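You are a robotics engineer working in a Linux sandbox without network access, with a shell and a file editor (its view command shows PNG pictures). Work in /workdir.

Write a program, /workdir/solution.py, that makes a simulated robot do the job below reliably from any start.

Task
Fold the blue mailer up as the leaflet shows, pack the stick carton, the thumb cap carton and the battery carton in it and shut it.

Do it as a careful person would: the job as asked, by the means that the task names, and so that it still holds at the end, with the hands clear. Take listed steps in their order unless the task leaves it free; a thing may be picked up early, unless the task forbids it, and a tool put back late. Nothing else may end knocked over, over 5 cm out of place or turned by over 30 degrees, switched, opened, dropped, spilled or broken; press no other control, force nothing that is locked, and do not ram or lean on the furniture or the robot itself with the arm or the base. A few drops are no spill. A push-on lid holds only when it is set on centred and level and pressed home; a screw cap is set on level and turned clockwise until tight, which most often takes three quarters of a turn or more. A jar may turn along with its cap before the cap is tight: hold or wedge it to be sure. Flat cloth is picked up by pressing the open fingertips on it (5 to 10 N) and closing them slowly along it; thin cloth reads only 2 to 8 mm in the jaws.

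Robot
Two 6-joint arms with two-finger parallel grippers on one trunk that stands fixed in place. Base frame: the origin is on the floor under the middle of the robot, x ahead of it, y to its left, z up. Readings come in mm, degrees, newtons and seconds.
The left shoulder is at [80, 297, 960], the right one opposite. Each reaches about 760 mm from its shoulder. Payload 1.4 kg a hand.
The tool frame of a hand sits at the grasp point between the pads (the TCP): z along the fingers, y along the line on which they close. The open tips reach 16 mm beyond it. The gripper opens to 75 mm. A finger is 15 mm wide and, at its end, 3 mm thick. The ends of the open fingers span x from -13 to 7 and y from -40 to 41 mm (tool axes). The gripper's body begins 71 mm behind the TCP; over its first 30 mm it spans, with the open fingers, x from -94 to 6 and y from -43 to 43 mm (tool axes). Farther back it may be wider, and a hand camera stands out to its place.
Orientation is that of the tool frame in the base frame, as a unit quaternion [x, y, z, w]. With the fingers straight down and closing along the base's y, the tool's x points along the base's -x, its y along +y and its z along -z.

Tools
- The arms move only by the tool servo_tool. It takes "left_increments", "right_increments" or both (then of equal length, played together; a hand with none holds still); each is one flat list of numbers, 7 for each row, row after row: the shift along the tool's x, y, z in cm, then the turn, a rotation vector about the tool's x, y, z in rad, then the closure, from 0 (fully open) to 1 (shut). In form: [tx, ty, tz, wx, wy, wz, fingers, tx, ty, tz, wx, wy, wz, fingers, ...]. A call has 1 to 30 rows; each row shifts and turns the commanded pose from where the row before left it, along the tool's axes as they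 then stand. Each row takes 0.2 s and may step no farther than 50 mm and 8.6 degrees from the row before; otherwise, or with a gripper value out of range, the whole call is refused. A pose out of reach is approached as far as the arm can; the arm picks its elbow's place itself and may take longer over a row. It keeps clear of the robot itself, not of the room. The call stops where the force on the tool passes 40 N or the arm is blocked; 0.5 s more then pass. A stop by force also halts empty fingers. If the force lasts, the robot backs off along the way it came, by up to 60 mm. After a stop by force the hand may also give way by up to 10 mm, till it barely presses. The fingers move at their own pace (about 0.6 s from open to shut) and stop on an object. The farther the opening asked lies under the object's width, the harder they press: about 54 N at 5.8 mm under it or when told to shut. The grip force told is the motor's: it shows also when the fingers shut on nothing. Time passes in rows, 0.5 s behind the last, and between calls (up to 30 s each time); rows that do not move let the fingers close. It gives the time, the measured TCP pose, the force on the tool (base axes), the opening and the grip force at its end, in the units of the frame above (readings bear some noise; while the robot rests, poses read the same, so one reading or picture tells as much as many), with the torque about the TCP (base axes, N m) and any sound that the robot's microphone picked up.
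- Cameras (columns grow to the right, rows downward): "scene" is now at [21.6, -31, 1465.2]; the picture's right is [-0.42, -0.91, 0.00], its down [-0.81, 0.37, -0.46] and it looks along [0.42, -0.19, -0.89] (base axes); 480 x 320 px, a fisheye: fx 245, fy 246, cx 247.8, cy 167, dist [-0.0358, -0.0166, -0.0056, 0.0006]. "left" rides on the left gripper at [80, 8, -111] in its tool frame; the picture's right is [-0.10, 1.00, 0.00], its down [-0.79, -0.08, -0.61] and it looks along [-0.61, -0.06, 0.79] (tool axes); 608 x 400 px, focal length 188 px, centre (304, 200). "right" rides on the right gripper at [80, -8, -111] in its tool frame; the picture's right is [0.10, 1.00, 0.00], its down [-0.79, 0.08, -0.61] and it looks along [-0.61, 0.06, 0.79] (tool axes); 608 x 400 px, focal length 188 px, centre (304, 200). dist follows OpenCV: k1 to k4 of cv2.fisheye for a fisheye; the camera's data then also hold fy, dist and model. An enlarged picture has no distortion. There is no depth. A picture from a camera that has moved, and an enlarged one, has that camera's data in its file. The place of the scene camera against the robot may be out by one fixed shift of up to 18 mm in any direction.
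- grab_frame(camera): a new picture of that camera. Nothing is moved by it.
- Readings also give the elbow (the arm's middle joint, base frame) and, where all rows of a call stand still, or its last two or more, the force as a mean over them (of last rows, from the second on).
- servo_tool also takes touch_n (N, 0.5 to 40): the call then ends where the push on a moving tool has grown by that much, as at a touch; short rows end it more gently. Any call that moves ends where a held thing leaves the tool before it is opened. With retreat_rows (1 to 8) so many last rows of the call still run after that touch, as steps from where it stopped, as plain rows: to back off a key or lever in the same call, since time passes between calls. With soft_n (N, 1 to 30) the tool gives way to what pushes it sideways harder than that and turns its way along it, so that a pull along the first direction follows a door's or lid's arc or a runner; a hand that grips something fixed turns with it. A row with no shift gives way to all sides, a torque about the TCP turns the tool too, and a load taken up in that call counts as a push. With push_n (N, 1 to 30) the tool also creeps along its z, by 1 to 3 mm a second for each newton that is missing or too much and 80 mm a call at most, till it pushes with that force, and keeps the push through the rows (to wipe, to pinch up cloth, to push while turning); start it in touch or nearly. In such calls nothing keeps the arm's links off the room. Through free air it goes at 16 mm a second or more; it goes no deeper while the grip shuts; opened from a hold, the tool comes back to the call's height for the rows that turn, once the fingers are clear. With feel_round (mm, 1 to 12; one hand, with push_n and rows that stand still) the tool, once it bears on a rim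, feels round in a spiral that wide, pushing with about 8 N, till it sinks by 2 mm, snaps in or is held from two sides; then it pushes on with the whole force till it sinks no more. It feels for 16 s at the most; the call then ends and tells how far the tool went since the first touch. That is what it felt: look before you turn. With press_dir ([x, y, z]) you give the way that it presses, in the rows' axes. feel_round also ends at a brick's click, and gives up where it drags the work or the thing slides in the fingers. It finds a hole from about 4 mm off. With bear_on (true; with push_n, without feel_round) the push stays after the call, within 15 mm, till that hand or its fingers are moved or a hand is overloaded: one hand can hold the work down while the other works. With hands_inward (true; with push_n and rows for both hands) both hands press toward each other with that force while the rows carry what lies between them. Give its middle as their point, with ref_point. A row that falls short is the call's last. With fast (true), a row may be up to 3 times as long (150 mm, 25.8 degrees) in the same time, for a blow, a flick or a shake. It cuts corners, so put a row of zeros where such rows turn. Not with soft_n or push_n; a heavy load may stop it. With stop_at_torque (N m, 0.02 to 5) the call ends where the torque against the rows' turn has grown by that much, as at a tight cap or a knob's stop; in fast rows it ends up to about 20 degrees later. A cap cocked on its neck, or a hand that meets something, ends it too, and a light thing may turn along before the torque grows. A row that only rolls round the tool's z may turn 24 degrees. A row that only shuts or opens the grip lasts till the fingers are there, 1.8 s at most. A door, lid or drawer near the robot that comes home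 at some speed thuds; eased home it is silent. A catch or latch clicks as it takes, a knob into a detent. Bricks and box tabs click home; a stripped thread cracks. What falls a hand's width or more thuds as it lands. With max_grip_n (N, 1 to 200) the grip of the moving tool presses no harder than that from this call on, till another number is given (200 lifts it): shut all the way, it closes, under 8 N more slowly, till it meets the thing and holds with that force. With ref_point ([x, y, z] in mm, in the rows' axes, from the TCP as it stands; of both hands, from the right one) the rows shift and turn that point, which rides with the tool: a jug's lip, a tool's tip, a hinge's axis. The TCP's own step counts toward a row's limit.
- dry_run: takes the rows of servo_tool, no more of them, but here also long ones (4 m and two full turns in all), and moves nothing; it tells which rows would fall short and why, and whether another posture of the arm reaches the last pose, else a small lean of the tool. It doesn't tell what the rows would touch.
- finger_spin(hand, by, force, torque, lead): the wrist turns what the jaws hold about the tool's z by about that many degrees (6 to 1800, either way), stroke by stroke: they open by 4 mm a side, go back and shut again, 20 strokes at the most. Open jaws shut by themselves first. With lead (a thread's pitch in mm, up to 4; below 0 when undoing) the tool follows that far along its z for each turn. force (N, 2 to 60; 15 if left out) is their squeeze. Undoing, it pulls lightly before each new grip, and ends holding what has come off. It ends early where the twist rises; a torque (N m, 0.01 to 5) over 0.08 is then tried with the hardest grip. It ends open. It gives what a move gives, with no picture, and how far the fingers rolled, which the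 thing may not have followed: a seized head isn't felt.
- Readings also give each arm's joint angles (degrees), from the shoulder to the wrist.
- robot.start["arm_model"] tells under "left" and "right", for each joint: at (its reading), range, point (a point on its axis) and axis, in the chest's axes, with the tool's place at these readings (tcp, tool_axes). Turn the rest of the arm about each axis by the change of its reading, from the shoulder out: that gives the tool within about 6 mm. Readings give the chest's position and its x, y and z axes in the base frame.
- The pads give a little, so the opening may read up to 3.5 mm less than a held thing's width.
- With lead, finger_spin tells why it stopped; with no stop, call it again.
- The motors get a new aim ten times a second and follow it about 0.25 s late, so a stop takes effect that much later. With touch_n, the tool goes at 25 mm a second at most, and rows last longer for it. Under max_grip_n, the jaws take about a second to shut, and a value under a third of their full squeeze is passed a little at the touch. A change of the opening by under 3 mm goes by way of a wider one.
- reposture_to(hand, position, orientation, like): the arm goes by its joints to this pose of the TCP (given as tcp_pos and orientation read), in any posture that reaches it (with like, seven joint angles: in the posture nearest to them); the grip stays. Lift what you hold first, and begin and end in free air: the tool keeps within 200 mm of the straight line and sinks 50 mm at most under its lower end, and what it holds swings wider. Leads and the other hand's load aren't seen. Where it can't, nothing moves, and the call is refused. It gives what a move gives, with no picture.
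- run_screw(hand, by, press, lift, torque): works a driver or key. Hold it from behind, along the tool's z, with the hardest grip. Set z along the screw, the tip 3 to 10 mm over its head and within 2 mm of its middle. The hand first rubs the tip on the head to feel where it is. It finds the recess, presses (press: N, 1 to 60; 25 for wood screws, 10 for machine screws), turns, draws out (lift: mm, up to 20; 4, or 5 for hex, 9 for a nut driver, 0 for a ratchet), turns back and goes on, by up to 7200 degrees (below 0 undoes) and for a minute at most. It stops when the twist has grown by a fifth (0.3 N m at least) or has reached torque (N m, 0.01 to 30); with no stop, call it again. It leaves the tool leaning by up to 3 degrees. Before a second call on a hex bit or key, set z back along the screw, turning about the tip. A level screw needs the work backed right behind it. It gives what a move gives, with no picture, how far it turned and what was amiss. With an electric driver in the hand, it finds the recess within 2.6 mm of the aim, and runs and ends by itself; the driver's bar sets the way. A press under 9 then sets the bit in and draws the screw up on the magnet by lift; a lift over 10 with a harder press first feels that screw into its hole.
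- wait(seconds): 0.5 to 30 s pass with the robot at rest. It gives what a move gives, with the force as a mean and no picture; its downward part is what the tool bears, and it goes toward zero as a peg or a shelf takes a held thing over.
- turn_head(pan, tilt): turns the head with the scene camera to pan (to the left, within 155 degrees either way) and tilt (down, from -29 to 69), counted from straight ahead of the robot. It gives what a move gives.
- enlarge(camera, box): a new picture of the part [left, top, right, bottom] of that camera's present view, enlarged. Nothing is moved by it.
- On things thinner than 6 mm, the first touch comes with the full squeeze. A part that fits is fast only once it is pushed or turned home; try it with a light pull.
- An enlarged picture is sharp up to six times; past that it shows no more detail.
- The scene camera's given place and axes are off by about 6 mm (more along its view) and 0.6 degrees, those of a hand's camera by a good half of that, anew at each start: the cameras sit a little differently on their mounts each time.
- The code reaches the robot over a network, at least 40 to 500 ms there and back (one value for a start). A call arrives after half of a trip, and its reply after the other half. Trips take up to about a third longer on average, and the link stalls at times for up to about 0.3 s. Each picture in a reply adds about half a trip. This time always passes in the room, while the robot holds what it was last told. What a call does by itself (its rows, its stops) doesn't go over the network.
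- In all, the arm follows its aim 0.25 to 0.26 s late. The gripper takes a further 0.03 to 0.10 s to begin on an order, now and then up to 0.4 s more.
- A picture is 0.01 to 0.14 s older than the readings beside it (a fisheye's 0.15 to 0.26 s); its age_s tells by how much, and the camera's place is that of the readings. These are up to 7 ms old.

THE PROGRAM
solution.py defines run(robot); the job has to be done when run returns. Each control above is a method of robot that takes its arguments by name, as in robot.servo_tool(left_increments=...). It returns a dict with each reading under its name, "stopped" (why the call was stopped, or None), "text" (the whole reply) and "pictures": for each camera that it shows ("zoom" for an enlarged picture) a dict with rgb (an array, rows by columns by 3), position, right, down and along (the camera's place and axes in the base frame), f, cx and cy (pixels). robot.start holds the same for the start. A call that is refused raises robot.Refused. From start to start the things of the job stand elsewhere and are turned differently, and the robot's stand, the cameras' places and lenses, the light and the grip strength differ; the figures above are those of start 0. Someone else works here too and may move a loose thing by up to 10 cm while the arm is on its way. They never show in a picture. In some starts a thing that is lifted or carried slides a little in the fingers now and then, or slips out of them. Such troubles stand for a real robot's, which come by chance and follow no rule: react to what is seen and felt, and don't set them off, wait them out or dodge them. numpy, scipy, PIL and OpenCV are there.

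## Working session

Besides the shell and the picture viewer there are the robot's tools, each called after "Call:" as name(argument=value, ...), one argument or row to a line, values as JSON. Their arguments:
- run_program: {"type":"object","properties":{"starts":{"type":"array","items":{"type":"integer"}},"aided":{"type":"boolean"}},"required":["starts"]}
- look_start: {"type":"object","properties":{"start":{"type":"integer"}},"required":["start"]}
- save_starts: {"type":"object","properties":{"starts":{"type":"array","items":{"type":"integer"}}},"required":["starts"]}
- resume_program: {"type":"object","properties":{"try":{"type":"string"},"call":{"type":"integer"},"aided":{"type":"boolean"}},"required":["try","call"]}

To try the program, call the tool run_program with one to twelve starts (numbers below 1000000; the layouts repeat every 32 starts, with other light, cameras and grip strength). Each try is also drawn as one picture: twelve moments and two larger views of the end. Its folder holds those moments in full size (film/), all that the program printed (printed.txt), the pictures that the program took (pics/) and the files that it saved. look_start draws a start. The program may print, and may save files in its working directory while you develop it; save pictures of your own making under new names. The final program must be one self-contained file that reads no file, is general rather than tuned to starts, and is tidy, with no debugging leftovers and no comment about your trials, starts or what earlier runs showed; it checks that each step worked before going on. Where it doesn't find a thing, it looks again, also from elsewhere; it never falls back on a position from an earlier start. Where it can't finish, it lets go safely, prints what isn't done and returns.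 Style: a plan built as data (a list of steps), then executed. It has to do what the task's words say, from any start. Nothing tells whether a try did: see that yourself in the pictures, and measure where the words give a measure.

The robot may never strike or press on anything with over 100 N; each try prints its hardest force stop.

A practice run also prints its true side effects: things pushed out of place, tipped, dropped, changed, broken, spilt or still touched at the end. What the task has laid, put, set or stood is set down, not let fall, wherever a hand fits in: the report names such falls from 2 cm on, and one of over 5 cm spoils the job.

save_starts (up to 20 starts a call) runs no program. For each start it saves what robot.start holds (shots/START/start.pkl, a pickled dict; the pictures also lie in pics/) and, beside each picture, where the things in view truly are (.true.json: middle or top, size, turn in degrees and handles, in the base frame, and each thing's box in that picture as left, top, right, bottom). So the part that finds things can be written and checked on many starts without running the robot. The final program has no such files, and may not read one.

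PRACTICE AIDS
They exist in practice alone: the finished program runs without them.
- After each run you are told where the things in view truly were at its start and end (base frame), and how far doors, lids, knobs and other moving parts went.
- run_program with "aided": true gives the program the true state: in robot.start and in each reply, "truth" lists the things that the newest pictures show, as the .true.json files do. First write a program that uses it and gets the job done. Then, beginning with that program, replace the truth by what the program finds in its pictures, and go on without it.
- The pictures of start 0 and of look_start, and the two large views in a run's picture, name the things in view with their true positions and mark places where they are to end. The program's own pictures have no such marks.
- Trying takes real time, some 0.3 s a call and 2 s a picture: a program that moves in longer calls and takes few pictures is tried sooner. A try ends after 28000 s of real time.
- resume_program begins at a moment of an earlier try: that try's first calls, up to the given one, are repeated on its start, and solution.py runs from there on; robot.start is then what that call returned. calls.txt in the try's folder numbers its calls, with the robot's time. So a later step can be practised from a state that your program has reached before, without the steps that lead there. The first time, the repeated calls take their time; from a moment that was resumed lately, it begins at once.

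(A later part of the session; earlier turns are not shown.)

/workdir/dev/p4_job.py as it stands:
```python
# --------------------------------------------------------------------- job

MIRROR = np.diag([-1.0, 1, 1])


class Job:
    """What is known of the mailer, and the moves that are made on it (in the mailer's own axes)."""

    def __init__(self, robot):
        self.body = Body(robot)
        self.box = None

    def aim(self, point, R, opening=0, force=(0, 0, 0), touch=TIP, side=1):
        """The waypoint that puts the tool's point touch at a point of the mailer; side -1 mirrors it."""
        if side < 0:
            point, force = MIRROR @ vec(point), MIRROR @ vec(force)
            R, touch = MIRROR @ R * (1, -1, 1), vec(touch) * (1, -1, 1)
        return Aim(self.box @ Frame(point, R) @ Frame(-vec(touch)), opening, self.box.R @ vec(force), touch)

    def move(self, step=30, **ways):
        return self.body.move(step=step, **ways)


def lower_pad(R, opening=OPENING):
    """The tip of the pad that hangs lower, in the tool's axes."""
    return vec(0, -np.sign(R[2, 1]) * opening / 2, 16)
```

```bash
cd /workdir && cat src/p4_job.py; sed -n 1,215p src/p6_fold.py
```

```text
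# ------------------------------------------------------- hands at the work

ALONG, ACROSS = tool_axes(-Z, X), tool_axes(-Z, -Y)
HEEL = vec(7, 0, 16)
STILL = np.zeros(3)
FULL_GRIP = 200


def turned(R, **angles):
    """Tool axes turned about the mailer's axes, one after the other."""
    for axis, angle in angles.items():
        R = turn(np.eye(3)["xyz".index(axis)] * angle) @ R
    return R


class Hold:
    """A way of holding the mailer down: a pinch on a panel this thick or, with no thickness, a press.

    The hand comes by the shifts in way. Over a narrow spot it corrects its aim before it lands."""

    def __init__(self, point, R, force, opening, thickness=0, touch=TIP, way=((0, 0, 100), (0, 0, 12)), narrow=False):
        self.point, self.R, self.force, self.touch = vec(point), R, force, vec(touch)
        self.opening, self.thickness, self.way = opening, thickness, [vec(shift) for shift in way]
        self.narrow = narrow


class Hand:
    """One hand at work on the mailer. Poses are written for the right hand and mirrored for the left."""

    def __init__(self, job, name):
        self.job, self.name, self.side = job, name, SIDES[name]
        self.arm, self.hold, self.anchor = job.body.arms[name], None, None

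    @property
    def other(self):
        return self.job.left if self.side > 0 else self.job.right

    def aim(self, point, R, opening=0, force=STILL, touch=TIP):
        """The waypoint that puts the tool's point touch at a point of the mailer."""
        if self.side < 0:
            point, force = MIRROR @ vec(point), MIRROR @ vec(force)
            R, touch = MIRROR @ R * (1, -1, 1), vec(touch) * (1, -1, 1)
        box = self.anchor or self.job.box
        return Aim(box @ Frame(point, R) @ Frame(-vec(touch)), opening, box.R @ vec(force), touch)

    def go(self, aims, step=30, grip=None):
        self.job.body.move({self.name: aims}, step, grip)

    def reach(self, aims):
        """These waypoints, with a swing through the air to the first."""
        return self.arm.swing(aims[0]) + aims[1:]

    def miss(self):
        """How far the fingertips are from where they are to be, in the axes that poses are written in."""
        aim = self.arm.aim
        return (self.arm.tool(aim.touch) - aim.tool(aim.touch)) @ self.job.box.R * (self.side, 1, 1)

    def parking(self):
        """The way out of the work. The fingers shut only at its end, so that they take nothing along."""
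        rest = Aim(Frame((270, -400 * self.side, 970), tool_axes(-Z, -X)))
        return self.reach([rest.opened(self.arm.aim.opening), rest])

    def park(self):
        self.release()
        way = self.parking()
        if np.linalg.norm(way[-1].tool.p - self.arm.aim.tool.p) > 0.1:
            self.go(way)
        if not self.arm.sure:
            self.job.body.find_command(self.name)

    def free(self):
        """Let go, and be ready for exact work."""
        self.release()
        if not self.arm.sure:
            self.park()

    def holding(self, force=0, shift=STILL, opening=None, **angles):
        hold = self.hold
        if opening is None:
            opening = 0 if hold.thickness else hold.opening
        return self.aim(hold.point + shift, turned(hold.R, **angles), opening, -force * Z, hold.touch)

    def pinches(self, thickness=BOARD):
        return thickness - 2.2 < self.arm.opening < thickness + 2.5

    def begin(self, hold):
        self.hold, self.anchor = hold, self.job.box

    def take(self, hold):
        """Take this hold, unless the hand has it, and bear down."""
        if self.hold is not hold:
            self.free()
            self.begin(hold)
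            way = self.reach([self.holding(0, shift, hold.opening) for shift in hold.way])
            if hold.narrow:
                self.go(way + way[-1:], grip=FULL_GRIP)
                self.anchor = Frame(self.anchor(self.miss() * (-self.side, -1, 0)), self.anchor.R)
                way = [self.holding(0, hold.way[-1])]
            if hold.thickness:
                way += [self.holding(opening=hold.opening).slowly(10)]
                way += [self.holding(opening=width) for width in (25, 12, 0, 0, 0)]
            else:
                way += [self.holding(2).slowly(), self.holding(5)]
            self.go(way, grip=FULL_GRIP)
        self.bear_down()

    def relieve(self, hold, doubts=()):
        """Have the other hand take this hold, so that this hand is free."""
        self.other.take(hold)
        if self.hold:
            self.free()
            self.job.look(doubts)

    def bear_down(self):
        if self.hold.thickness and not self.pinches(self.hold.thickness):
            self.release()
            raise Failed("the fingers have not got the card")
        self.go([self.holding(self.hold.force)])
        if not self.hold.thickness and self.miss()[2] < -20:
            self.release()
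            raise Failed("the fingertips have slid off the card")

    def release(self):
        if self.hold:
            opening = self.hold.thickness + 22 if self.hold.thickness else None
            way = [self.holding()] * 2 + [self.holding(opening=opening)] * 3 * bool(opening)
            way += [self.holding(0, shift, opening) for shift in self.hold.way[::-1]]
            self.hold = self.anchor = None
            self.go(way, grip=FULL_GRIP)

    def follow(self, box):
        """Tie a pinch to where the mailer is seen, keeping the spot of the panel that the fingers are on."""
        self.anchor = box
        aim = self.holding()
        offset = self.arm.tool(aim.touch) - aim.tool(aim.touch)
        offset[2] = np.clip(offset[2], 0, 8)
        offset -= aim.tool.R[:, 1] * (offset @ aim.tool.R[:, 1])
        self.anchor = Frame(box.p + offset, box.R)

    def back_off(self):
        """After a step that went wrong: open a little, draw back along the fingers and rise."""
        self.hold = self.anchor = None
        tool = self.arm.tool
        if tool.p[2] > self.job.table.height + 200:
            return
        here = Aim(tool, min(OPENING, self.arm.opening + 14))
        back = here.shifted(-50 * tool.R[:, 2])
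        self.go([here] * 3 + [back.slowly(12), back.shifted(Z * 70)], grip=FULL_GRIP)


class Job:
    """The robot and what it knows of the table, the mailer and the cartons."""

    def __init__(self, robot):
        self.body = Body(robot)
        self.right, self.left = Hand(self, "right"), Hand(self, "left")
        self.hands = (self.right, self.left)
        self.table, self.box, self.home = Table(USUAL_TABLE), None, STILL
        self.angles = dict.fromkeys(PANELS, 0.0)
        self.cartons = [Carton("stick carton", "orange", (62, 36, 17)),
                        Carton("thumb cap carton", "green", (52, 40, 16)),
                        Carton("battery carton", "white", (56, 36, 16))]
        self.packed, self.carried, self.curled = [], None, set()
        self.work_area, self.backdrop, self.head_poses = None, None, itertools.cycle(HEAD_POSES)

    def together(self, way, step=30):
        self.body.move({hand.name: way(hand) for hand in self.hands}, step)

    def station(self, x, y, from_front, from_right):
        """A place for the mailer: this far from the robot, or as much farther as the table's edges ask for."""
        return level_frame(max(x + self.home[0], self.table.front + from_front),
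                           max(y + self.home[1], self.table.right + from_right), self.table.height, -90)

    def is_at(self, station, reach, angle):
        return (np.linalg.norm(self.box.p - station.p) < reach
                and abs(turn_of(self.box.R @ station.R.T)[2]) < angle)

    def look_at_blank(self):
        """Find the flat blank. Its known size and its lying level correct the head's camera."""
        for attempt in range(3):
            if attempt or self.box is None:
                self.box = self.table.find_blank(self.body.picture("scene"))
            if self.box is not None:
                view = self.body.close_up(self.box((0, 60, 0)), 290)
                seen, _, count = fit_flat(view, self.box)
                if count > 250:
                    self.box = level_frame(*seen.p[:2], self.table.height, heading(seen.R[:, 0]))
                    self.body.correct_head(self.box @ seen.inverse())
                    view.frame = self.box @ seen.inverse() @ view.frame
                    self.backdrop = view.as_backdrop(self.box)
                    return
        raise Failed("the flat blank is not in sight")

    def look(self, doubts=(), others=()):
        """See where the mailer stands and how the panels named in doubts, each with its range, are folded."""
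        view = self.body.close_up(self.box((0, 40, 40)), 250)
        self.box, self.angles = fit_mailer([(view, view.card(self.backdrop)), *others], self.box, self.angles,
                                           dict(doubts))
        for hand in self.hands:
            if hand.hold and hand.hold.thickness:
                hand.follow(self.box)

    def look_for(self, carton):
        """Find a carton on the table."""
        near = self.table.find_carton(self.body.picture("scene"), carton)
        carton.frame = None if near is None else carton.fit(self.body.close_up(near, 130), near, self.table)
        for place in LOOKOUTS:
            if carton.frame is None:
                self.right.go(self.right.reach([Aim(Frame(place, tool_axes(lean(20, 25), -X)))] * 2))
                view = self.body.picture("right")
                near = self.table.find_carton(view, carton)
                carton.frame = None if near is None else carton.fit(view, near, self.table)
                self.right.park()
        if carton.frame is None:
            raise Failed(f"the {carton.name} is not in sight")


USUAL_TABLE = 740.0
HEAD_POSES = ((3, 62), (3, 56), (25, 58), (-20, 58))
LOOKOUTS = ((470, -170, 930), (560, -90, 930), (380, -250, 930))


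# ------------------------------------------------------- folding the mailer

ON_BASE = Hold((62, 10, 3), turned(ALONG, y=43), 20, 60, touch=HEEL)
BEHIND_CREASE = Hold((58, 116, 3), turned(ALONG, y=30, x=1.5), 22, OPENING, touch=(7, 37.5, 16),
                     way=((0, 0, 90), (0, 0, 12)))
ON_SIDE = Hold((158, 0, 3), turned(ALONG, y=38), 22, 70, touch=(6, 0, 15))
ON_RIM = Hold((83, -22, 72.5), turned(ACROSS, x=22, y=24), 20, 0, touch=HEEL, narrow=True,
              way=((26, 0, 70), (8, 0, 25), (0, 0, 9)))
FRONT_TOP = Hold((40, -53, 71.5), turned(ALONG, y=28), 3, 40, BOARD, touch=(0, 1.5, -6), way=((0, 0, 90), (0, 0, 40)))
FRONT_END = Hold((54, -51.5, 51), turned(ALONG, y=40), 12, 40, BOARD, way=((90, -15, 110), (0, 0, 70), (0, 0, 35)))
FRONT_CORNER = Hold((52, -51.5, 60), turned(ALONG, y=53), 18, 36, BOARD, way=((110, 0, 60), (35, 0, 40), (10, 0, 22)))
BACK_EAR = Hold((85, 26.5, 39.5), turned(ACROSS, x=46), 15, 36, BOARD, way=((0, -60, 67),))
SIDE_WALL = Hold((84.8, -3, 38), turned(ACROSS, x=37, y=2), 14, 40, 9.5,
                 way=((80, -40, 110), (0, -20, 70), (0, 0, 40)))

SHUTTING = {"back": (78, 94), "lid": (-10, 95), "tuck": (40, 110)}


def springs(angle):
    """The part (in radians) of a first bend by this angle that a crease springs back by."""
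    return np.radians(min(angle, 0.44 * angle + 5.5))


def resistance(angle):
    """How hard a fresh crease resists a bend by this angle, in the measure of springs."""
    return np.interp(angle, (0, 10, 22, 90, 150), (0, 0.45, 0.72, 0.8, 1.25))


def lid_frame(lid, wall=90):
    return hinge((0, 51.5, 1.5), X, wall) @ hinge((0, 122.3, 1.5), X, lid)


def tuck_frame(lid, tuck, wall=90):
    return lid_frame(lid, wall) @ hinge((0, 221.9, 1.5), X, tuck)


def shift_mailer(job, hand, station, doubts=()):
    """Move the mailer over the table by the panel that the hand pinches."""
    for _ in range(3):
        if job.is_at(station, 10, 3):
            break
        way = [hand.holding(), hand.holding(0, 8 * Z)]
        hand.anchor, job.box = station @ job.box.inverse() @ hand.anchor, station
        hand.go(way + [hand.holding(0, 8 * Z).slowly(12), hand.holding(3).slowly()])
        job.look(doubts)


def carry_mailer(job, hand, station, doubts=()):
    """Move the mailer, and hold it down there."""
    shift_mailer(job, hand, station, doubts)
    hand.bear_down()


def steady(job, hand, hold, doubts=(), station=work_station):
    """Free this hand, the other holding the mailer; bring the mailer back if it has strayed."""
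    hand.relieve(hold, doubts)
    if not job.is_at(station(job), 13, 6):
        carry_mailer(job, hand.other, station(job), doubts)


def lift_front(job):
    """Span the front wall, one fingertip pressed on its crease and the other pad at its edge, and tip the hand."""
    hand, pitch = job.left, np.interp((job.box.p - job.home)[0], (390, 420), (4, 10))

    def spanning(angle, opening=OPENING, force=0, up=0, width=69):
        return hand.aim((30, -52, BOARD + up), turned(ALONG, y=pitch, x=-angle), opening, (0, force / 10, -force),
                        (4, -width / 2, 16))

    job.right.park()
    hand.go(hand.reach([spanning(-4, up=up, width=OPENING) for up in (50, 14)])
            + [spanning(-4, force=2, width=OPENING).slowly(), spanning(-4, force=18, width=OPENING)], grip=FULL_GRIP)
    hand.go([spanning(-4, 59, 18)] * 5 + [spanning(angle, 59, 18) for angle in (*np.arange(-3.5, 4, 0.75), 5, 7, 9)]
            + [spanning(angle, 59, 18) for angle in range(12, 37, 3)], grip=8)
    spanned = hand.arm.opening > 60.2
    hand.go([spanning(36, OPENING, 6)] * 3 + [spanning(34), spanning(25, up=30), spanning(10, up=90)], grip=FULL_GRIP)
    hand.park()
    if not spanned:
        raise Failed("the pad has slipped over the front wall's edge")
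    job.angles["front"] = 13
    job.look()


def review_front(job):
    """See how far up the front wall stands; lift its edge anew if it lies low."""
    job.left.park()
    job.look({"front": (0, 110), "back": (0, 95)})
    if job.angles["front"] < 25:
        lift_front(job)


def raise_front(job):
    """Get a pad below the lifted edge of the front wall, push the wall upright, and pinch it."""
    hand, first = job.left, np.clip(job.angles["front"], 8, 88)

    def raising(angle, push=0, opening=OPENING, shift=STILL):
        along, up = vec(0, -cos(angle), sin(angle)), vec(0, sin(angle), cos(angle))
        depth = np.interp(angle, (45, 85), (min(20, 72 * sin(first) - 1), 22))
        R = turned(ALONG, y=np.interp(angle, (20, 60), (20, 28)), x=np.interp(angle, (30, 90), (16, 0)))
        force = -push * along + np.interp(angle, (0, 12, 40, 90), (0, 2, 3, 3.5)) * up * (push > 0)
        return hand.aim(vec(40, -51.5, 1.5) + 70.8 * along - 1.5 * up + shift, R, opening, force,
                        (7 - 7 * depth / 22, max(opening, 3) / 2, 16 - depth))

    job.right.take(ON_BASE)
    hand.free()
    hand.begin(FRONT_TOP)
    hand.go(hand.reach([raising(first, shift=(0, -12, 40)), raising(first, shift=(0, -12, 10))])
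            + [raising(first, shift=-12 * Y).slowly(), raising(first).slowly(), raising(first, 4), raising(first, 7)]
            + [raising(angle, np.interp(angle, (30, 50, 80), (7, 4, 0.1))) for angle in np.arange(first + 3, 90, 3)]
            + [raising(90, 0.1, opening) for opening in (OPENING, 55, 40, 30, 20, 10, 0, 0, 0)], grip=FULL_GRIP)
    hand.bear_down()
    job.angles["front"] = 88
    job.right.release()
    job.look()


def hold_front(job):
    """See that the left hand has the front wall upright by its top."""
    if job.left.hold is not FRONT_TOP:
        review_front(job)
        raise_front(job)


def fold_back(job):
    """Hold the back wall down and turn the base over it by the front wall; set the base down again."""
    hand, holder = job.left, job.right

    def tilted(tilt, pitch, force):
        top = vec(40, 51.5 - 103 * cos(tilt), 1.5 + 103 * sin(tilt)) + turn(X * pitch) @ vec(0, -1.5, 70)
        return hand.aim(top, turned(FRONT_TOP.R, x=pitch), 0, force, FRONT_TOP.touch)

    def bending(tilt, onto_crease=0):
        bend = springs(tilt) + np.radians(np.interp(tilt, (0, 50, 90, 150), (-42, 8, 25, 45)))
        push = 0.5 + 2.72 * bend + np.interp(tilt, (130, 155), (0, 4))
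        return tilted(tilt, np.interp(tilt, (80, 135), (0, -3)),
                      turn(-X * tilt) @ vec(0, onto_crease, push))

    hold_front(job)
    carry_mailer(job, hand, tilt_station(job))
    holder.take(BEHIND_CREASE)
    hand.go([bending(tilt) for tilt in range(5, 121, 5)] + [bending(120, 8)] * 2)
    way = [holder.holding(0, shift) for shift in (STILL, STILL, 8 * Z, (50, 45, 28), (180, 55, 128), (290, -60, 178))]
    holder.hold = holder.anchor = None
    holder.go(way)
    hand.go([bending(tilt, 7) for tilt in range(125, 146, 5)])
    job.body.wait(30)
    hand.go([tilted(tilt, np.interp(tilt, (0, 20, 60, 100, 140), (10, 28, 42, 40, 0)),
                    -Z * np.interp(tilt, (40, 70, 100, 140), (4, 3, 2, 6))) for tilt in range(140, -1, -5)]
            + [hand.holding(6)])
    job.angles["back"] = 65
    job.look({"back": (0, 95)})


def overfold_front(job):
    """Bend the front wall far inward, so that it stays upright; pinch it again by its end."""
    hand = job.left

    def pushing(angle, force=0, opening=30, gap=0):
        up, out = vec(0, -cos(angle), sin(angle)), vec(0, -sin(angle), -cos(angle))
        drag = np.interp(angle, (90, 110, 140), (1, 2, 0)) * (force > 3)
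        return hand.aim(vec(30, -51.5, 1.5) + 53 * up + (1.5 + gap) * out, FRONT_TOP.R, opening,
                        -force * out - drag * up, (5, opening / 2, 16))

    def effort(angle):
        return 5.3 * min(springs(angle), np.radians(angle - 48)) + np.interp(angle, (125, 155), (0, 9))

    hold_front(job)
    carry_mailer(job, hand, front_station(job), {"back": (40, 95)})
    job.right.take(ON_SIDE)
    hand.begin(FRONT_END)
    hand.go([pushing(90, 2, 0)] * 2 + [pushing(90, 3, opening) for opening in (15, 30, 30)]
            + [pushing(angle, effort(angle)) for angle in range(95, 156, 5)])
    job.body.wait(15)
    hand.go([pushing(angle, (angle - 90) / 10) for angle in range(150, 89, -10)] + [pushing(90, gap=13)]
            + [hand.holding(opening=30).slowly(12)] + [hand.holding(opening=width) for width in (20, 10, 0, 0, 0)])
    hand.bear_down()
    job.right.release()
    job.angles.update({"right front ear": -20, "left front ear": -20})
    carry_mailer(job, hand, work_station(job), {"back": (40, 95), "right front ear": (-40, 10),
                                                "left front ear": (-40, 10)})


def fold_ear(job, hand, wall):
    """Push an ear far inward with the shut fingers while the other hand holds the front wall."""
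    end, name = (1 if wall == "back" else -1), f"{hand.name} {wall} ear"

    def pushing(angle, force=0, gap=0, shift=STILL):
        along, out = vec(cos(angle), -end * sin(angle), 0), vec(sin(angle), end * cos(angle), 0)
        if wall == "back":
            R = turned(ACROSS, y=52, z=np.interp(angle, (-30, 60, 150), (0, -8, -35)))
            gap += np.interp(angle, (0, 90, 150), (8, 3, 7))
        else:
            R = turned(ALONG, y=45, z=np.interp(angle, (0, 90, 150), (-32, -15, 8)))
            gap += np.interp(angle, (0, 90, 150), (6, 6, 8))
        slope = turn(X * end * (job.angles[wall] - 90))
        height, down = np.interp(angle, (20, 90), (15, 20)), np.interp(angle, (50, 90), (0.3, 0))
        return hand.aim(vec(85, 51.5 * end, 1.5) + slope @ (height * Z + 37 * along + gap * out) + shift, R, 0,
                        -force * (out + down * Z))

    steady(job, hand, FRONT_END, {"back": (40, 95)})
    first, last = int(min(job.angles[name], 0)) - 5, 153 if wall == "back" else 145
    hand.go(hand.reach([pushing(first, gap=14, shift=(50, 0, 35)), pushing(first, gap=14), pushing(first)])
            + [pushing(angle, 0.5 + 3.2 * resistance(angle - first)) for angle in range(first + 4, last + 1, 4)])
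    job.body.wait(4)
    hand.go([pushing(angle, (angle - 90) / 20) for angle in range(last - 5, 89, -10)]
            + [pushing(85, gap=15), pushing(85, gap=15, shift=(50, 0, 70))])
    job.angles[name] = 85
    job.look({name: (-30, 120), "back": (40, 95)})


def by_ear(hand, wall, opening=0, force=0, back=0):
    """The fingers about a back ear, the back wall being raised by this angle."""
    slope = hinge((0, 51.5, 1.5), X, wall - 90)
    R = slope.R @ BACK_EAR.R
    return hand.aim(slope(BACK_EAR.point) - back * R[:, 2], R, opening, -force * Z)
```

```bash
cd /workdir && cat lay.txt; cat fake.py; cat mk.sh; ls runs/109_start163 | head -30; wc -l runs/109_start163/calls.txt; ls shots | tr '\n' ' '
```

```text
 0 tab x274..870 y-248..566 M(409,176,-29) s(423,-62)r434 t(695,-47)r684 b(540,-68)r533
 1 tab x232..718 y-164..604 M(354,169,1) s(537,-88)r522 t(358,-127)r345 b(449,-27)r475
 2 tab x322..930 y-278..454 M(444,132,18) s(403,-184)r362 t(689,-179)r641 b(508,-178)r464
 3 tab x230..742 y-238..560 M(429,134,5) s(584,-113)r556 t(436,-159)r402 b(299,-177)r269
 4 tab x336..934 y-192..618 M(454,231,14) s(505,-78)r497 t(641,-45)r634 b(654,36)r682
 5 tab x276..852 y-232..582 M(400,146,8) s(622,-54)r613 t(446,-167)r408 b(380,-129)r363
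 6 tab x246..746 y-230..592 M(380,134,-1) s(285,-150)r270 t(395,-153)r366 b(471,-156)r435
 7 tab x282..846 y-198..602 M(468,223,-5) s(353,-16)r408 t(478,-85)r470 b(350,-105)r349
 8 tab x232..804 y-180..636 M(392,200,15) s(519,-66)r515 t(406,-134)r384 b(323,-88)r338
 9 tab x324..926 y-192..622 M(460,208,12) s(478,-94)r466 t(622,16)r645 b(579,-106)r554
10 tab x280..810 y-112..648 M(397,264,26) s(379,35)r463 t(607,49)r649 b(585,-53)r580
11 tab x282..948 y-336..564 M(407,59,7) s(381,-243)r326 t(583,-174)r538 b(354,-139)r335
12 tab x282..794 y-230..574 M(430,195,-23) s(386,-99)r383 t(559,-161)r518 b(500,-63)r500
13 tab x274..884 y-180..642 M(452,245,-25) s(478,10)r520 t(450,-126)r427 b(645,-27)r646
14 tab x278..894 y-240..546 M(451,189,-33) s(427,-62)r437 t(353,-97)r356 b(432,-161)r397
15 tab x280..876 y-236..450 M(458,152,-15) s(353,-136)r336 t(496,-109)r476 b(601,-137)r565
16 tab x344..948 y-294..506 M(449,59,28) s(658,-178)r610 t(534,-217)r481 b(453,-211)r403
17 tab x330..924 y-132..648 M(455,277,7) s(624,29)r653 t(682,-84)r658 b(593,-79)r577
18 tab x372..948 y-118..648 M(490,212,14) s(467,-56)r475 t(732,42)r754 b(740,-56)r722
19 tab x238..948 y-352..586 M(413,85,175) s(335,-257)r278 t(460,-231)r406 b(562,-211)r510
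20 tab x246..752 y-166..564 M(371,124,13) s(353,-146)r331 t(280,-86)r307 b(537,-58)r535
21 tab x184..778 y-198..608 M(283,149,2) s(270,-143)r262 t(556,-120)r528 b(453,-123)r431
22 tab x204..928 y-268..648 M(283,29,13) s(381,-243)r326 t(538,-124)r509 b(522,-219)r469
23 tab x342..948 y-284..506 M(428,58,-4) s(598,-206)r546 t(719,-97)r690 b(499,-183)r454
24 tab x320..922 y-286..356 M(421,73,4) s(550,-221)r496 t(675,-197)r624 b(584,-152)r544
25 tab x306..924 y-230..596 M(384,150,4) s(513,-55)r515 t(320,-68)r348 b(527,-133)r496
26 tab x246..822 y-226..592 M(402,146,30) s(298,-127)r294 t(564,-124)r534 b(399,-92)r398
27 tab x284..756 y-124..648 M(427,248,-19) s(460,25)r515 t(567,18)r598 b(610,-68)r597
28 tab x216..948 y-332..606 M(379,-10,-27) s(379,-297)r319 t(402,-218)r352 b(288,-263)r231
29 tab x196..796 y-264..564 M(348,96,12) s(420,-203)r373 t(547,-184)r501 b(276,-207)r235
30 tab x294..892 y-140..648 M(437,244,-9) s(326,-33)r377 t(558,-14)r574 b(427,-78)r429
31 tab x180..758 y-182..644 M(361,218,-28) s(321,-131)r311 t(407,-24)r443 b(492,-64)r492
"""offline kinematic run: python3 fake.py layouts... [-a arms check] [-s from:to]"""
import sys,pickle,numpy as np,os,glob,re,subprocess,copy,time
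from scipy.spatial.transform import Rotation
src=''.join(open(f).read() for f in sorted(glob.glob('/workdir/src/p[0-9]*'))); G={'__name__':'sol'}; exec(compile(src,'sol','exec'),G); globals().update({k:v for k,v in G.items() if not k.startswith('__')})
LAY={}
for l in open('/workdir/lay.txt'):
    v=[int(x) for x in re.findall(r'-?\d+',l)]; LAY[v[0]]=dict(front=v[1],right=v[3],M=v[5:8])
class Fake:
    Refused=KeyError
    def __init__(s,n): s.start=pickle.load(open(f'/workdir/shots/{n}/start.pkl','rb'))
    def reply(s):
        r=dict(s.start); r['text']=''; r['stopped']=None
        for h,a in s.job.body.arms.items():
            t=chain(h,a.joints)[0]; r[h+'_tcp_pos']=t.p; r[h+'_orientation']=Rotation.from_matrix(t.R).as_quat(); r[h+'_grip_width']=a.aim.opening+2*(a.aim.opening==59); r[h+'_wrist_force']=[0,0,0]
        return r
    def __getattr__(s,k): return lambda **kw: s.reply()
LOW={}
orows=Arm.rows_to
def rows_to(a,aim):
    r=orows(a,aim); LOW['rows']=LOW.get('rows',0)+len(r)
    for k,v in((a.hand[0]+'l',100-np.linalg.norm(a.command.p-chain(a.hand,a.joints)[0].p)),(a.hand[0]+'m',solve_joints(a.hand,a.command)[1]),(a.hand[0]+'c',chest_clearance(a.command))):
        if v<LOW.get(k,99): LOW[k]=v; LOW[k+'@']=f"{J.box.inverse()(aim.tool.p).round()} q{solve_joints(a.hand,a.command)[0].round()}"
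    return r
Arm.rows_to=rows_to
def balls(a):
    t,P,A=chain(a.hand,a.joints); w=a.aim.opening/2
    L=[((0,s*w,z),r) for s in(1,-1) for z,r in((12,5),(-10,10))]+[((x,s*(w+12),z),r) for s in(1,-1) for x,z,r in((-5,-35,14),(-35,-35,14),(-8,-58,16),(-45,-58,16),(-80,-60,14))]
    L+=[((x,y,-88),20) for x in(-12,-45,-76) for y in(-25,25)]+[((-44,0,z),34) for z in(-120,-150,-180)]+[((88,0,-124),24),((45,0,-135),10)]
    C=[t(p) for p,r in L]+[P[4],P[3],(P[3]+P[4])/2]+[P[2]+(P[3]-P[2])*k for k in(0,.2,.4,.6,.8)]; R=[r for p,r in L]+[45,45,40]+[45]*5
    C+=[P[4]+A[4]*HANDS[a.hand]*k for k in(35,70)]; R+=[34,34]
    return np.array(C),np.array(R)
def cloud(w):
    P=[]
    out=[(7,16),(-6,16),(-27,-7),(-50,-33),(-70,-47),(-97,-55),(-97,-71),(7,-71),(7,16)]
    for (a,b) in zip(out,out[1:]):
        for k in np.linspace(0,1,9):
            x,z=np.array(a)+(np.array(b)-np.array(a))*k; th=np.interp(-z,(-16,10,45,65),(3,9,20,28))
            if x<-60: P+=[(x,y,z) for y in(-43,-20,0,20,43)]
            else: P+=[(x,s*(w/2+t),z) for s in(1,-1) for t in(0,th)]
    P+=[(x,y,z) for x in(-94,-60,-30,6) for y in(-43,-20,0,20,43) for z in(-71,-86,-101)]
    P+=[(88+a,b,-124+c) for a in(-17,17) for b in(-22,22) for c in(-17,17)]
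    P+=[(-44+34*cos(a),34*sin(a),z) for a in range(0,360,45) for z in(-120,-150,-180)]
    return np.array(P,float)
def card_gap(tool,w,names,h):
    Fr=panel_frames(J.box,J.angles); C=tool(cloud(w)); best=(99,'')
    t,P,A=chain(h,solve_joints(h,tool)[0]); ax=A[4]*HANDS[h]; u=unit(np.cross(ax,A[3])); v=np.cross(ax,u)
    C=np.vstack([C]+[P[4]+ax*k+34*(u*cos(a)+v*sin(a)) for k in(30,65,100) for a in range(0,360,45)])
    for n in names:
        L=Fr[n].inverse()(C); O=PANELS[n].outline
        d=np.array([max(0,-cv2.pointPolygonTest(O,(float(p[0]),float(p[1])),True)) if abs(p[2])<40 else 99 for p in L])
        D=np.hypot(d,np.maximum(np.abs(L[:,2]-1.5)-1.5,0))
        if D.min()<best[0]: best=(D.min(),f"{n} pt{tool.inverse()(C[D.argmin()]).round()} tip{J.box.inverse()(tool(TIP)).round()}")
    return best
omove=Body.move
def move(b,ways,step=30,grip=None):
    if '-a' in sys.argv:
        paths={h:b.arms[h].path(w,step) for h,w in ways.items()}
        for i in range(max(map(len,paths.values()))):
            S=[]
            for h,a in b.arms.items():
                c=copy.copy(a)
                if h in paths: c.aim=paths[h][min(i,len(paths[h])-1)]; c.joints=solve_joints(h,c.aim.tool)[0]
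                S.append(balls(c))
            D=np.linalg.norm(S[0][0][:,None]-S[1][0],axis=2)-S[0][1][:,None]-S[1][1]
            if D.min()<LOW.get('arms',99): LOW['arms']=D.min(); LOW['arms@']=str([int(v) for v in np.unravel_index(D.argmin(),D.shape)])+sys._getframe(2).f_code.co_name
    if '-w' in sys.argv and J.angles['back']>50 and lo<=J.stepno<=22 and J.stepno!=18:
        for h,w in ways.items():
            for aim in b.arms[h].path(w,step):
                d,t=card_gap(aim.tool,aim.opening,('lid','tuck','left wing','right wing')+(('front','left inner','right inner','right wall') if 20<=J.stepno<=22 else ()),h)
                if d<LOW.get('card',99): LOW['card']=d; LOW['card@']=h+' '+t+' '+sys._getframe(2).f_code.co_name
    return omove(b,ways,step,grip)
Body.move=move
Hand.pinches=lambda *a:True
Job.look=lambda *a,**k:0; Job.look_at_blank=lambda j:None; Job.look_for=lambda j,c:None
class FV:
    def blueness(s): return np.zeros((5,5))
    card=blueness
    def project(s,p): return (1,1)
Body.picture=Body.close_up=lambda *a:FV(); Carton.fit=lambda c,v,n,t:c.frame
G['note_packed']=lambda j:(j.right.park(),j.packed.append(min((c for c in j.cartons if c not in j.packed),key=lambda c:distance(c.frame.p))))
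G['sight_blank']=lambda *a:None; G['check_held']=lambda *a:None; G['survey']=lambda j:j.together(Hand.parking)
FIRSTP=[0]
G['look_again']=lambda j,c:FIRSTP.__setitem__(0,j.right.arm.aim.tool(TIP))
def wrapf(name):
    o=G[name]
    def f(job,c,*a):
        p=c.frame.p.copy(); r=o(job,c,*a)
        if r and name=='draw_near':
            h=min(job.hands,key=lambda h:h.arm.aim.tool.p[2]); c.frame=Frame(vec((p+h.arm.aim.tool(TIP)-FIRSTP[0])[:2],740),c.frame.R); J.log.append(h.name[0])
        if r: J.log.append(f"{name[0]}:{c.colour[0]}{tuple(c.frame.p[:2].astype(int).tolist())}")
        return r
    G[name]=f
wrapf('carry_aside'); wrapf('draw_near')
def fit(c,v,n,t): return c.frame if np.linalg.norm(n-c.frame.p)<1 else level_frame(*n,-90)
Carton.fit=fit
args=[a for a in sys.argv[1:] if a.isdigit()]; sel=[a for a in sys.argv if ':' in a]; lo,hi=map(int,sel[0].split(':')) if sel else(0,99)
for n in map(int,args) if args else range(32):
    F=Fake(n); J=F.job=Job(F); L=LAY[n]; T={t['name']:t for f in glob.glob(f'/workdir/shots/{n}/pics/*.true.json') for t in __import__('json').load(open(f))['things']}
    J.box=level_frame(*L['M'][:2],740,L['M'][2]-90); t=J.table; t.front,t.right=L['front'],L['right']
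    t.top=np.uint8((t.points[...,0]>t.front)&(t.points[...,0]<t.front+470)&(t.points[...,1]>t.right))
    for c in J.cartons: c.frame=level_frame(*T[c.name]['centre'][:2],740,T[c.name]['yaw'])
    J.log=[]
    for i,s in enumerate(make_plan(J)):
        if i>hi: break
        LOW.clear(); J.stepno=i
        try: s.action()
        except Failed as e: print(n,'FAILED',s.name,e)
        if i in(2,19): J.log.append('|')
        bad=[f"{k}={LOW[k]:.0f} {LOW[k+'@']}" for k,lim in(('ll',-38),('rl',-38),('lm',4),('rm',4),('lc',2),('rc',2),('arms',20),('card',4)) if LOW.get(k,99)<lim]
        if i>=lo and (bad or '-v' in sys.argv): print(n,i,s.name,LOW.get('rows'),*bad)
    print(n,*J.log)
#!/bin/bash
# mk.sh "LOUD=2;STOP=6" [run_dir_glob step]...
cd /workdir; cat src/p[0-9]* src/dbg.py > solution.py; echo "$1" >> solution.py
[ -n "$X" ] && cat $X >> solution.py
shift
if [ -n "$1" ]; then python3 - "$@" <<'P'
import sys,base64,pickle,glob,zlib,io
class Any:
    def __init__(s,*a,**k): pass
class U(pickle.Unpickler):
    def persistent_load(s,p): return None
    def find_class(s,m,n): return Any if m=='solmod' else super().find_class(m,n)
S=[]
for g,n in zip(sys.argv[1::2],sys.argv[2::2]):
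  for d in sorted(glob.glob(f'runs/{g}*' if '_' not in g else f'runs/{g}')):
    try: b=open(f'{d}/st_{n}.pkl','rb').read()
    except OSError: continue
    S.append(base64.b64encode(b)); print('resume',d,'call',U(io.BytesIO(zlib.decompress(b))).load()[1])
open('solution.py','a').write(f"\nSTATE={S!r}\n")
P
fi
python3 -m py_compile solution.py
calls.txt
film
film.png
pics
printed.txt
solution.py
268 runs/109_start163/calls.txt
0 1 10 11 12 13 14 15 16 17 18 19 2 20 21 22 23 24 25 26 27 28 29 3 30 31 4 5 6 7 8 9 
```

```bash
cd /workdir && sed -n 215,345p src/p6_fold.py; cat src/dbg.py
```

```text
def raise_back(job, hand):
    """Pinch a back ear and pull the back wall upright by it."""
    steady(job, hand, FRONT_END, {"back": (40, 95)})
    first = job.angles["back"]
    hand.begin(BACK_EAR)
    hand.go(hand.reach([by_ear(hand, first, 36, back=back) for back in (70, 40)]) + [by_ear(hand, first, 36).slowly(10)]
            + [by_ear(hand, first, opening) for opening in (25, 12, 0, 0, 0)], grip=FULL_GRIP)
    hand.go([by_ear(hand, wall, force=(wall - first) / 4) for wall in np.linspace(first, 90, 6)])
    hand.bear_down()
    hand.other.release()
    job.angles.update({"back": 88, f"{hand.name} back ear": 90})
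    job.look({"back": (50, 100), "front": (60, 100)})


def side_axes(pitch):
    return turned(ACROSS, x=np.interp(pitch, (50, 55), (37, 28)), y=pitch)


def under_side(hand, angle, opening=0, force=1.5, out=0, up=0):
    """A fingertip under the side flap, which is raised by this angle."""
    radius = np.interp(angle, (20, 70, 97), (116, 110, 103))
    return hand.aim((88.2 + radius * cos(angle) + out, -3, 1.5 + radius * sin(angle) + up),
                    side_axes(np.interp(angle, (35, 70), (55, 50))), opening,
                    force * vec(-sin(angle), 0, cos(angle)), (0, opening / 2, 16))


def way_under_side(hand, angle):
    """From above to under the side flap, at the height that belongs to this angle."""
    return [under_side(hand, angle, 0, 0, out, up).slowly(step)
            for out, up, step in ((72, 60, 30), (64, 12, 12), (57, 0, 4), (0, 0, 9))]


def by_outside(hand, angle, back=0, force=0):
    """The outer pad of the open fingers on the outer wall, which is raised by this angle."""
    R, out = side_axes(55), vec(sin(angle), 0, -cos(angle))
    point = vec(88.2 + 50 * cos(angle), -4, 1.5 + 50 * sin(angle)) + 1.5 * out
    return hand.aim(point - back * R[:, 2], R, OPENING, -force * out, (0, -OPENING / 2, 16))


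def astride(hand, pitch, width, height, force=(-3, 0, -2), opening=None):
    """The fingers astride the side wall, this far apart, the outer pad on its outside."""
    return hand.aim((89.7, -4, height), side_axes(pitch), width if opening is None else opening, force,
                    (0, -width / 2, 16))


def loosen_side(job, hand, hold):
    """While the other hand lifts the mailer, get under the side flap; bend it up so that it stays off the table."""
    holder, wall = hand.other, f"{hand.name} wall"
    steady(job, hand, hold)
    above, low, *under = way_under_side(hand, 6.5)
    job.body.move({holder.name: [holder.holding(), holder.holding(0, 30 * Z, y=8).slowly(8)],
                   hand.name: hand.reach([above])})
    hand.go([low, *under])
    holder.go([holder.holding(0, 5 * Z).slowly(8), holder.holding().slowly(), holder.holding(hold.force)])
    job.angles[wall] = 12
    job.look({wall: (0, 25)})
    hand.go([under_side(hand, angle) for angle in range(12, 61, 6)], step=12)
    hand.go([under_side(hand, angle, 0, 0) for angle in range(50, 9, -10)] + [low, above])
    job.angles[wall] = 25
    job.look({wall: (0, 50)})


def roll_side(job, hand, hold):
    """Raise the outer wall and roll the inner wall down over the ears; the back wall leans the lid out of its way."""
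    holder = hand.other
    if hold is BACK_EAR:
        if holder.hold is not hold:
            raise_back(job, holder)
        hand.relieve(hold)
        holder.go([by_ear(holder, wall, force=13) for wall in (87, 84, 82)])
    else:
        steady(job, hand, hold)
    if hand.name in job.curled:
        first = np.clip(job.angles[f"{hand.name} wall"] - 14, 20, 70)
        hand.go(hand.reach([by_outside(hand, first, 70), by_outside(hand, first).slowly(10)]))
        raising = [by_outside(hand, angle, force=2) for angle in np.arange(first, 91, 6)]
    else:
        hand.go(hand.reach(way_under_side(hand, 8)))
        raising = ([under_side(hand, angle) for angle in range(12, 73, 6)]
                   + [under_side(hand, *pose) for pose in ((78, 30), (84, 60), (97, 60))])
    hand.go(raising + [astride(hand, *pose) for pose in ((50, 60, 52), (40, 58, 42), (25, 49, 38), (10, 38, 28),
                                                         (3, 34, 22), (0, 34, 12, (-1, 0, -3)))], step=12)
    holder.bear_down()
    lock_side(job, hand)


def lock_side(job, hand):
    """Squeeze the double wall, draw the inner wall down and press on the top till the tab clicks into its slot."""
    def on_top(height, force=0, y=-10):
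        return hand.aim((84, y, height), turned(ALONG, y=20, x=18), 0, -force * Z, (3, 0, 16))

    clicks = job.body.clicks
    hand.go([astride(hand, 0, width, 20, -X) for width in (26, 18)] + [astride(hand, 0, 11, 20, STILL, 0)] * 5, grip=26)
    if hand.arm.opening > 2 * BOARD:
        job.curled.add(hand.name)
    for height in (13, 10):
        if hand.arm.opening > SIDE_WALL.thickness + 2.5:
            hand.go([astride(hand, 0, width, height, STILL) for width in (30, 30, 30, 20)]
                    + [astride(hand, 0, 11, height, STILL, 0)] * 5, grip=FULL_GRIP)
    for slack, start, press, grips in ((13, 24, 15, (6, 11, 17, 25)), (18, 24, 15, (6, 11, 17, 25)),
                                       (15, 34, 18, (10, 20)), (15, 38, 20, (15, 25))):
        if job.body.clicks > clicks or not hand.pinches(SIDE_WALL.thickness):
            break
        hand.go([astride(hand, 0, 10, height, STILL, opening)
                 for height, opening in ((18, 0), (18, slack), (20, slack))])
        hand.go([astride(hand, 0, 10, start, STILL, opening) for opening in (slack, 0, 0, 0, 0, 0)]
                + [astride(hand, 0, 10, start - drop, -min(1, 0.2 + drop / 15) * press * Z, 0)
                   for drop in (2, 5, 8, 11, 13, 14, 14)], grip=grips[0])
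        for grip in grips[1:]:
            if job.body.clicks == clicks:
                hand.go([hand.arm.aim] * 3, grip=grip)
    hand.go([astride(hand, 0, 10, 13, STILL, opening) for opening in (0, 25, 25, 25, 25)]
            + [astride(hand, 0, 10, 100, STILL, 25).shifted(job.box.R @ Y * -25)], grip=FULL_GRIP)
    hand.go([on_top(100, y=-25), on_top(86), on_top(75, 2).slowly()] + [on_top(75, 25)] * 3
            + [on_top(75), on_top(110)])
    job.angles.update({f"{hand.name} {panel}": 90 for panel in ("wall", "top", "inner", "front ear", "back ear")})
    job.look({f"{hand.name} wall": (30, 95)})


def open_wide(job):
    """Bend the lid back to make room for the hand."""
    hand = job.right

    def pushing(lid, force=0, gap=0):
        frame = lid_frame(lid)
        return hand.aim(frame((55, 187, BOARD + gap)), turned(ALONG, y=35, x=45 + lid / 5), 0, -force * frame.R[:, 2],
                        (3, 0, 16))

    for _ in range(2):


# ================================================================== DEBUG
import pickle,base64,sys,zlib,types,copy,traceback,time as _time
np.set_printoptions(precision=0,suppress=True,linewidth=170)
_m=types.ModuleType('solmod'); sys.modules['solmod']=_m
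for _k,_v in list(globals().items()):
    if isinstance(_v,type) and _v.__module__==Frame.__module__ and _v is not Frame: _v.__module__='solmod'; setattr(_m,_k,_v)
Frame.__module__='solmod'; _m.Frame=Frame
_out=open('log.txt','w'); _print=print
def print(*a,**k):
    _print(*a,**k,file=_out); _out.flush()
STATE=None; FIRST=None; STOP=None; LOUD=0; TRIES=None; EXTRA=None
def short(n): return ''.join(w[0] for w in n.split()).upper().replace('BM','')
CODE={'FW':'front','BW':'back','L':'lid','TF':'tuck'}
for _s in('left','right'):
    for _c,_n in(('FE','front ear'),('BE','back ear'),('OW','wall'),('WT','top'),('IW','inner'),('LW','wing')): CODE[_s[0].upper()+_c]=f'{_s} {_n}'
NAME={v:k for k,v in CODE.items()}; KNOWN={}; LAST={}
def tthing(name): return KNOWN.get(name)
def tangles(full=False):
    o=[]
    for n,t in sorted(KNOWN.items()):
        if 'now' in t and (abs(t['now']-LAST.get(n,0))>3 or full and abs(t['now'])>3): o.append(f"{short(n)}={t['now']:.0f}"); LAST[n]=t['now']
    t=tthing('blue mailer')
    return (f"M({t['centre'][0]:.0f},{t['centre'][1]:.0f},{t['yaw']+90:.0f})"+(f" t{t['tilt']:.0f}" if t['tilt']>2 else '')+' ' if t else '')+' '.join(o)
class Spy:
    def __init__(s,r): s.r=r; s.Refused=r.Refused; s.start=r.start; s.n=0; s.see(r.start)
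    def see(s,r): KNOWN.update({t['name']:t for t in r.get('truth') or []})
    def __getattr__(s,k):
        def f(**kw):
            s.n+=1; r=getattr(s.r,k)(**kw)
            for l in r.get('text','').splitlines():
                if k in('servo_tool','wait') and not l.startswith(('left_','right_','chest','head','time','stops so')) and 'joints allow' not in l and l.strip(): print('   >>',s.n,l[:120])
            s.see(r); return r
        return f
class _P(pickle.Pickler):
    def persistent_id(s,o):
        if isinstance(o,Spy): return 'spy'
        if isinstance(o,Hold): return [k for k,v in globals().items() if v is o][0]
class _U(pickle.Unpickler):
    def persistent_load(s,p): return SPY if p=='spy' else globals()[p]
def save_state(job,i):
    import io
    b=job.body; keep=b.reply,b.wide; b.reply=None
    if b.wide: b.wide=copy.copy(b.wide); b.wide.rgb=np.zeros(b.wide.rgb.shape,np.uint8); b.wide.blue=b.wide.red=None
    bd,hp=job.backdrop,job.head_poses; job.head_poses=None
    if bd: job.backdrop=copy.copy(bd); job.backdrop.rgb=cv2.imencode('.jpg',np.uint8(np.clip(bd.rgb,0,255)))[1]; job.backdrop.blue=job.backdrop.red=None
    f=io.BytesIO(); _P(f).dump((job,SPY.n,i,DBG)); b.reply,b.wide=keep; job.backdrop,job.head_poses=bd,hp
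    open(f'st_{i}.pkl','wb').write(zlib.compress(f.getvalue()))
DBG={'off':np.zeros(3)}
def box_err(job):
    t=tthing('blue mailer')
    if not t: return ''
    e=(job.box.p-DBG['off']-t['centre'])@job.box.R
    return f"e({e[0]:.0f},{e[1]:.0f},{wrap(heading(job.box.R[:,0])-t['yaw']):.0f})"
_look=Job.look
def look(job,doubts=(),*a,**k):
    r=_look(job,doubts,*a,**k)
    tr={CODE.get(short(n)):t['now'] for n,t in KNOWN.items() if 'now' in t}
    if LOUD>=1: print('    look',SPY.n,box_err(job),' '.join(f"{NAME[n]}={job.angles[n]:.0f}/{tr.get(n,np.nan):.0f}" for n in dict(doubts)))
    return r
Job.look=look
_blank=Job.look_at_blank
def look_at_blank(job):
    _blank(job); t=tthing('blue mailer')
    if t: DBG['off']=job.box.p-t['centre']
Job.look_at_blank=look_at_blank
_go=Hand.go
_recover=recover
def recover(job,*a,**k):
    e=sys.exc_info()
    if e[1]: print('  ! failed',SPY.n,str(e[1])[:90],[f'{f.name}:{f.lineno}' for f in traceback.extract_tb(e[2])[1:] if f.name not in('<lambda>','go','move','look')][:3],tangles())
    _recover(job,*a,**k)
def run(robot):
    global SPY,ATTEMPTS
    import io
    SPY=Spy(robot); first=0; t0=_time.time()
    if TRIES: ATTEMPTS=TRIES
    if STATE and robot.start['time']>1:
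        job,SPY.n,first,d=min((_U(io.BytesIO(zlib.decompress(base64.b64decode(s)))).load() for s in STATE),key=lambda s:sum(np.linalg.norm(a.reading.p-robot.start[h+'_tcp_pos']) for h,a in s[0].body.arms.items()))
        DBG.update(d); job.body.reply=robot.start; job.head_poses=itertools.cycle(HEAD_POSES)
        if job.backdrop: job.backdrop.rgb=np.float32(cv2.imdecode(job.backdrop.rgb,1))
        if FIRST is not None: first=FIRST
    else: job=Job(SPY)
    SPY.job=job
    if EXTRA: return EXTRA(job)
    for i,step in list(enumerate(make_plan(job)))[first:STOP]:
        save_state(job,i); chk=step.check
        def check():
            ok=chk()
            if not ok: print('  ! check',SPY.n,tangles())
            return ok
        if chk: step.check=check
        reason=perform(job,step)
        if LOUD or reason: print(f'{i} {step.name[:26]} c{SPY.n} {_time.time()-t0:.0f}s',reason or '',tangles())
        if reason: _print(i,step.name,reason); return
    _print('END'); save_state(job,i+1); print('END',SPY.n,f'{_time.time()-t0:.0f}s',tangles(True))
SPLIT={}
def go(h,aims,*a,**k):
    f=sys._getframe(1).f_code.co_name; n=SPLIT.get(f)
    if not n: return _go3(h,f,aims,*a,**k)
    for i in range(0,len(aims),n): _go3(h,f,aims[i:i+n],*a,pic=True,**k)
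def _go3(h,f,*a,pic=False,**k):
    _go(h,*a,**k)
    if pic or LOUD>=3 and h.job.box and f not in('park','release','calibrate_hands'): h.job.body.close_up((h.job.box((0,20,50))+h.arm.tool.p)/2,170); h.job.body.wait(0.5)
    if LOUD>=2 and h.job.box: print(f'      {SPY.n} {h.name[0]} {f}',h.job.box.inverse()(h.arm.aim.tool(h.arm.aim.touch))*(h.side,1,1) if pic else '',h.miss(),'F',h.arm.force@h.job.box.R*(h.side,1,1),f'w{h.arm.opening:.1f}',tangles())
Hand.go=go
```

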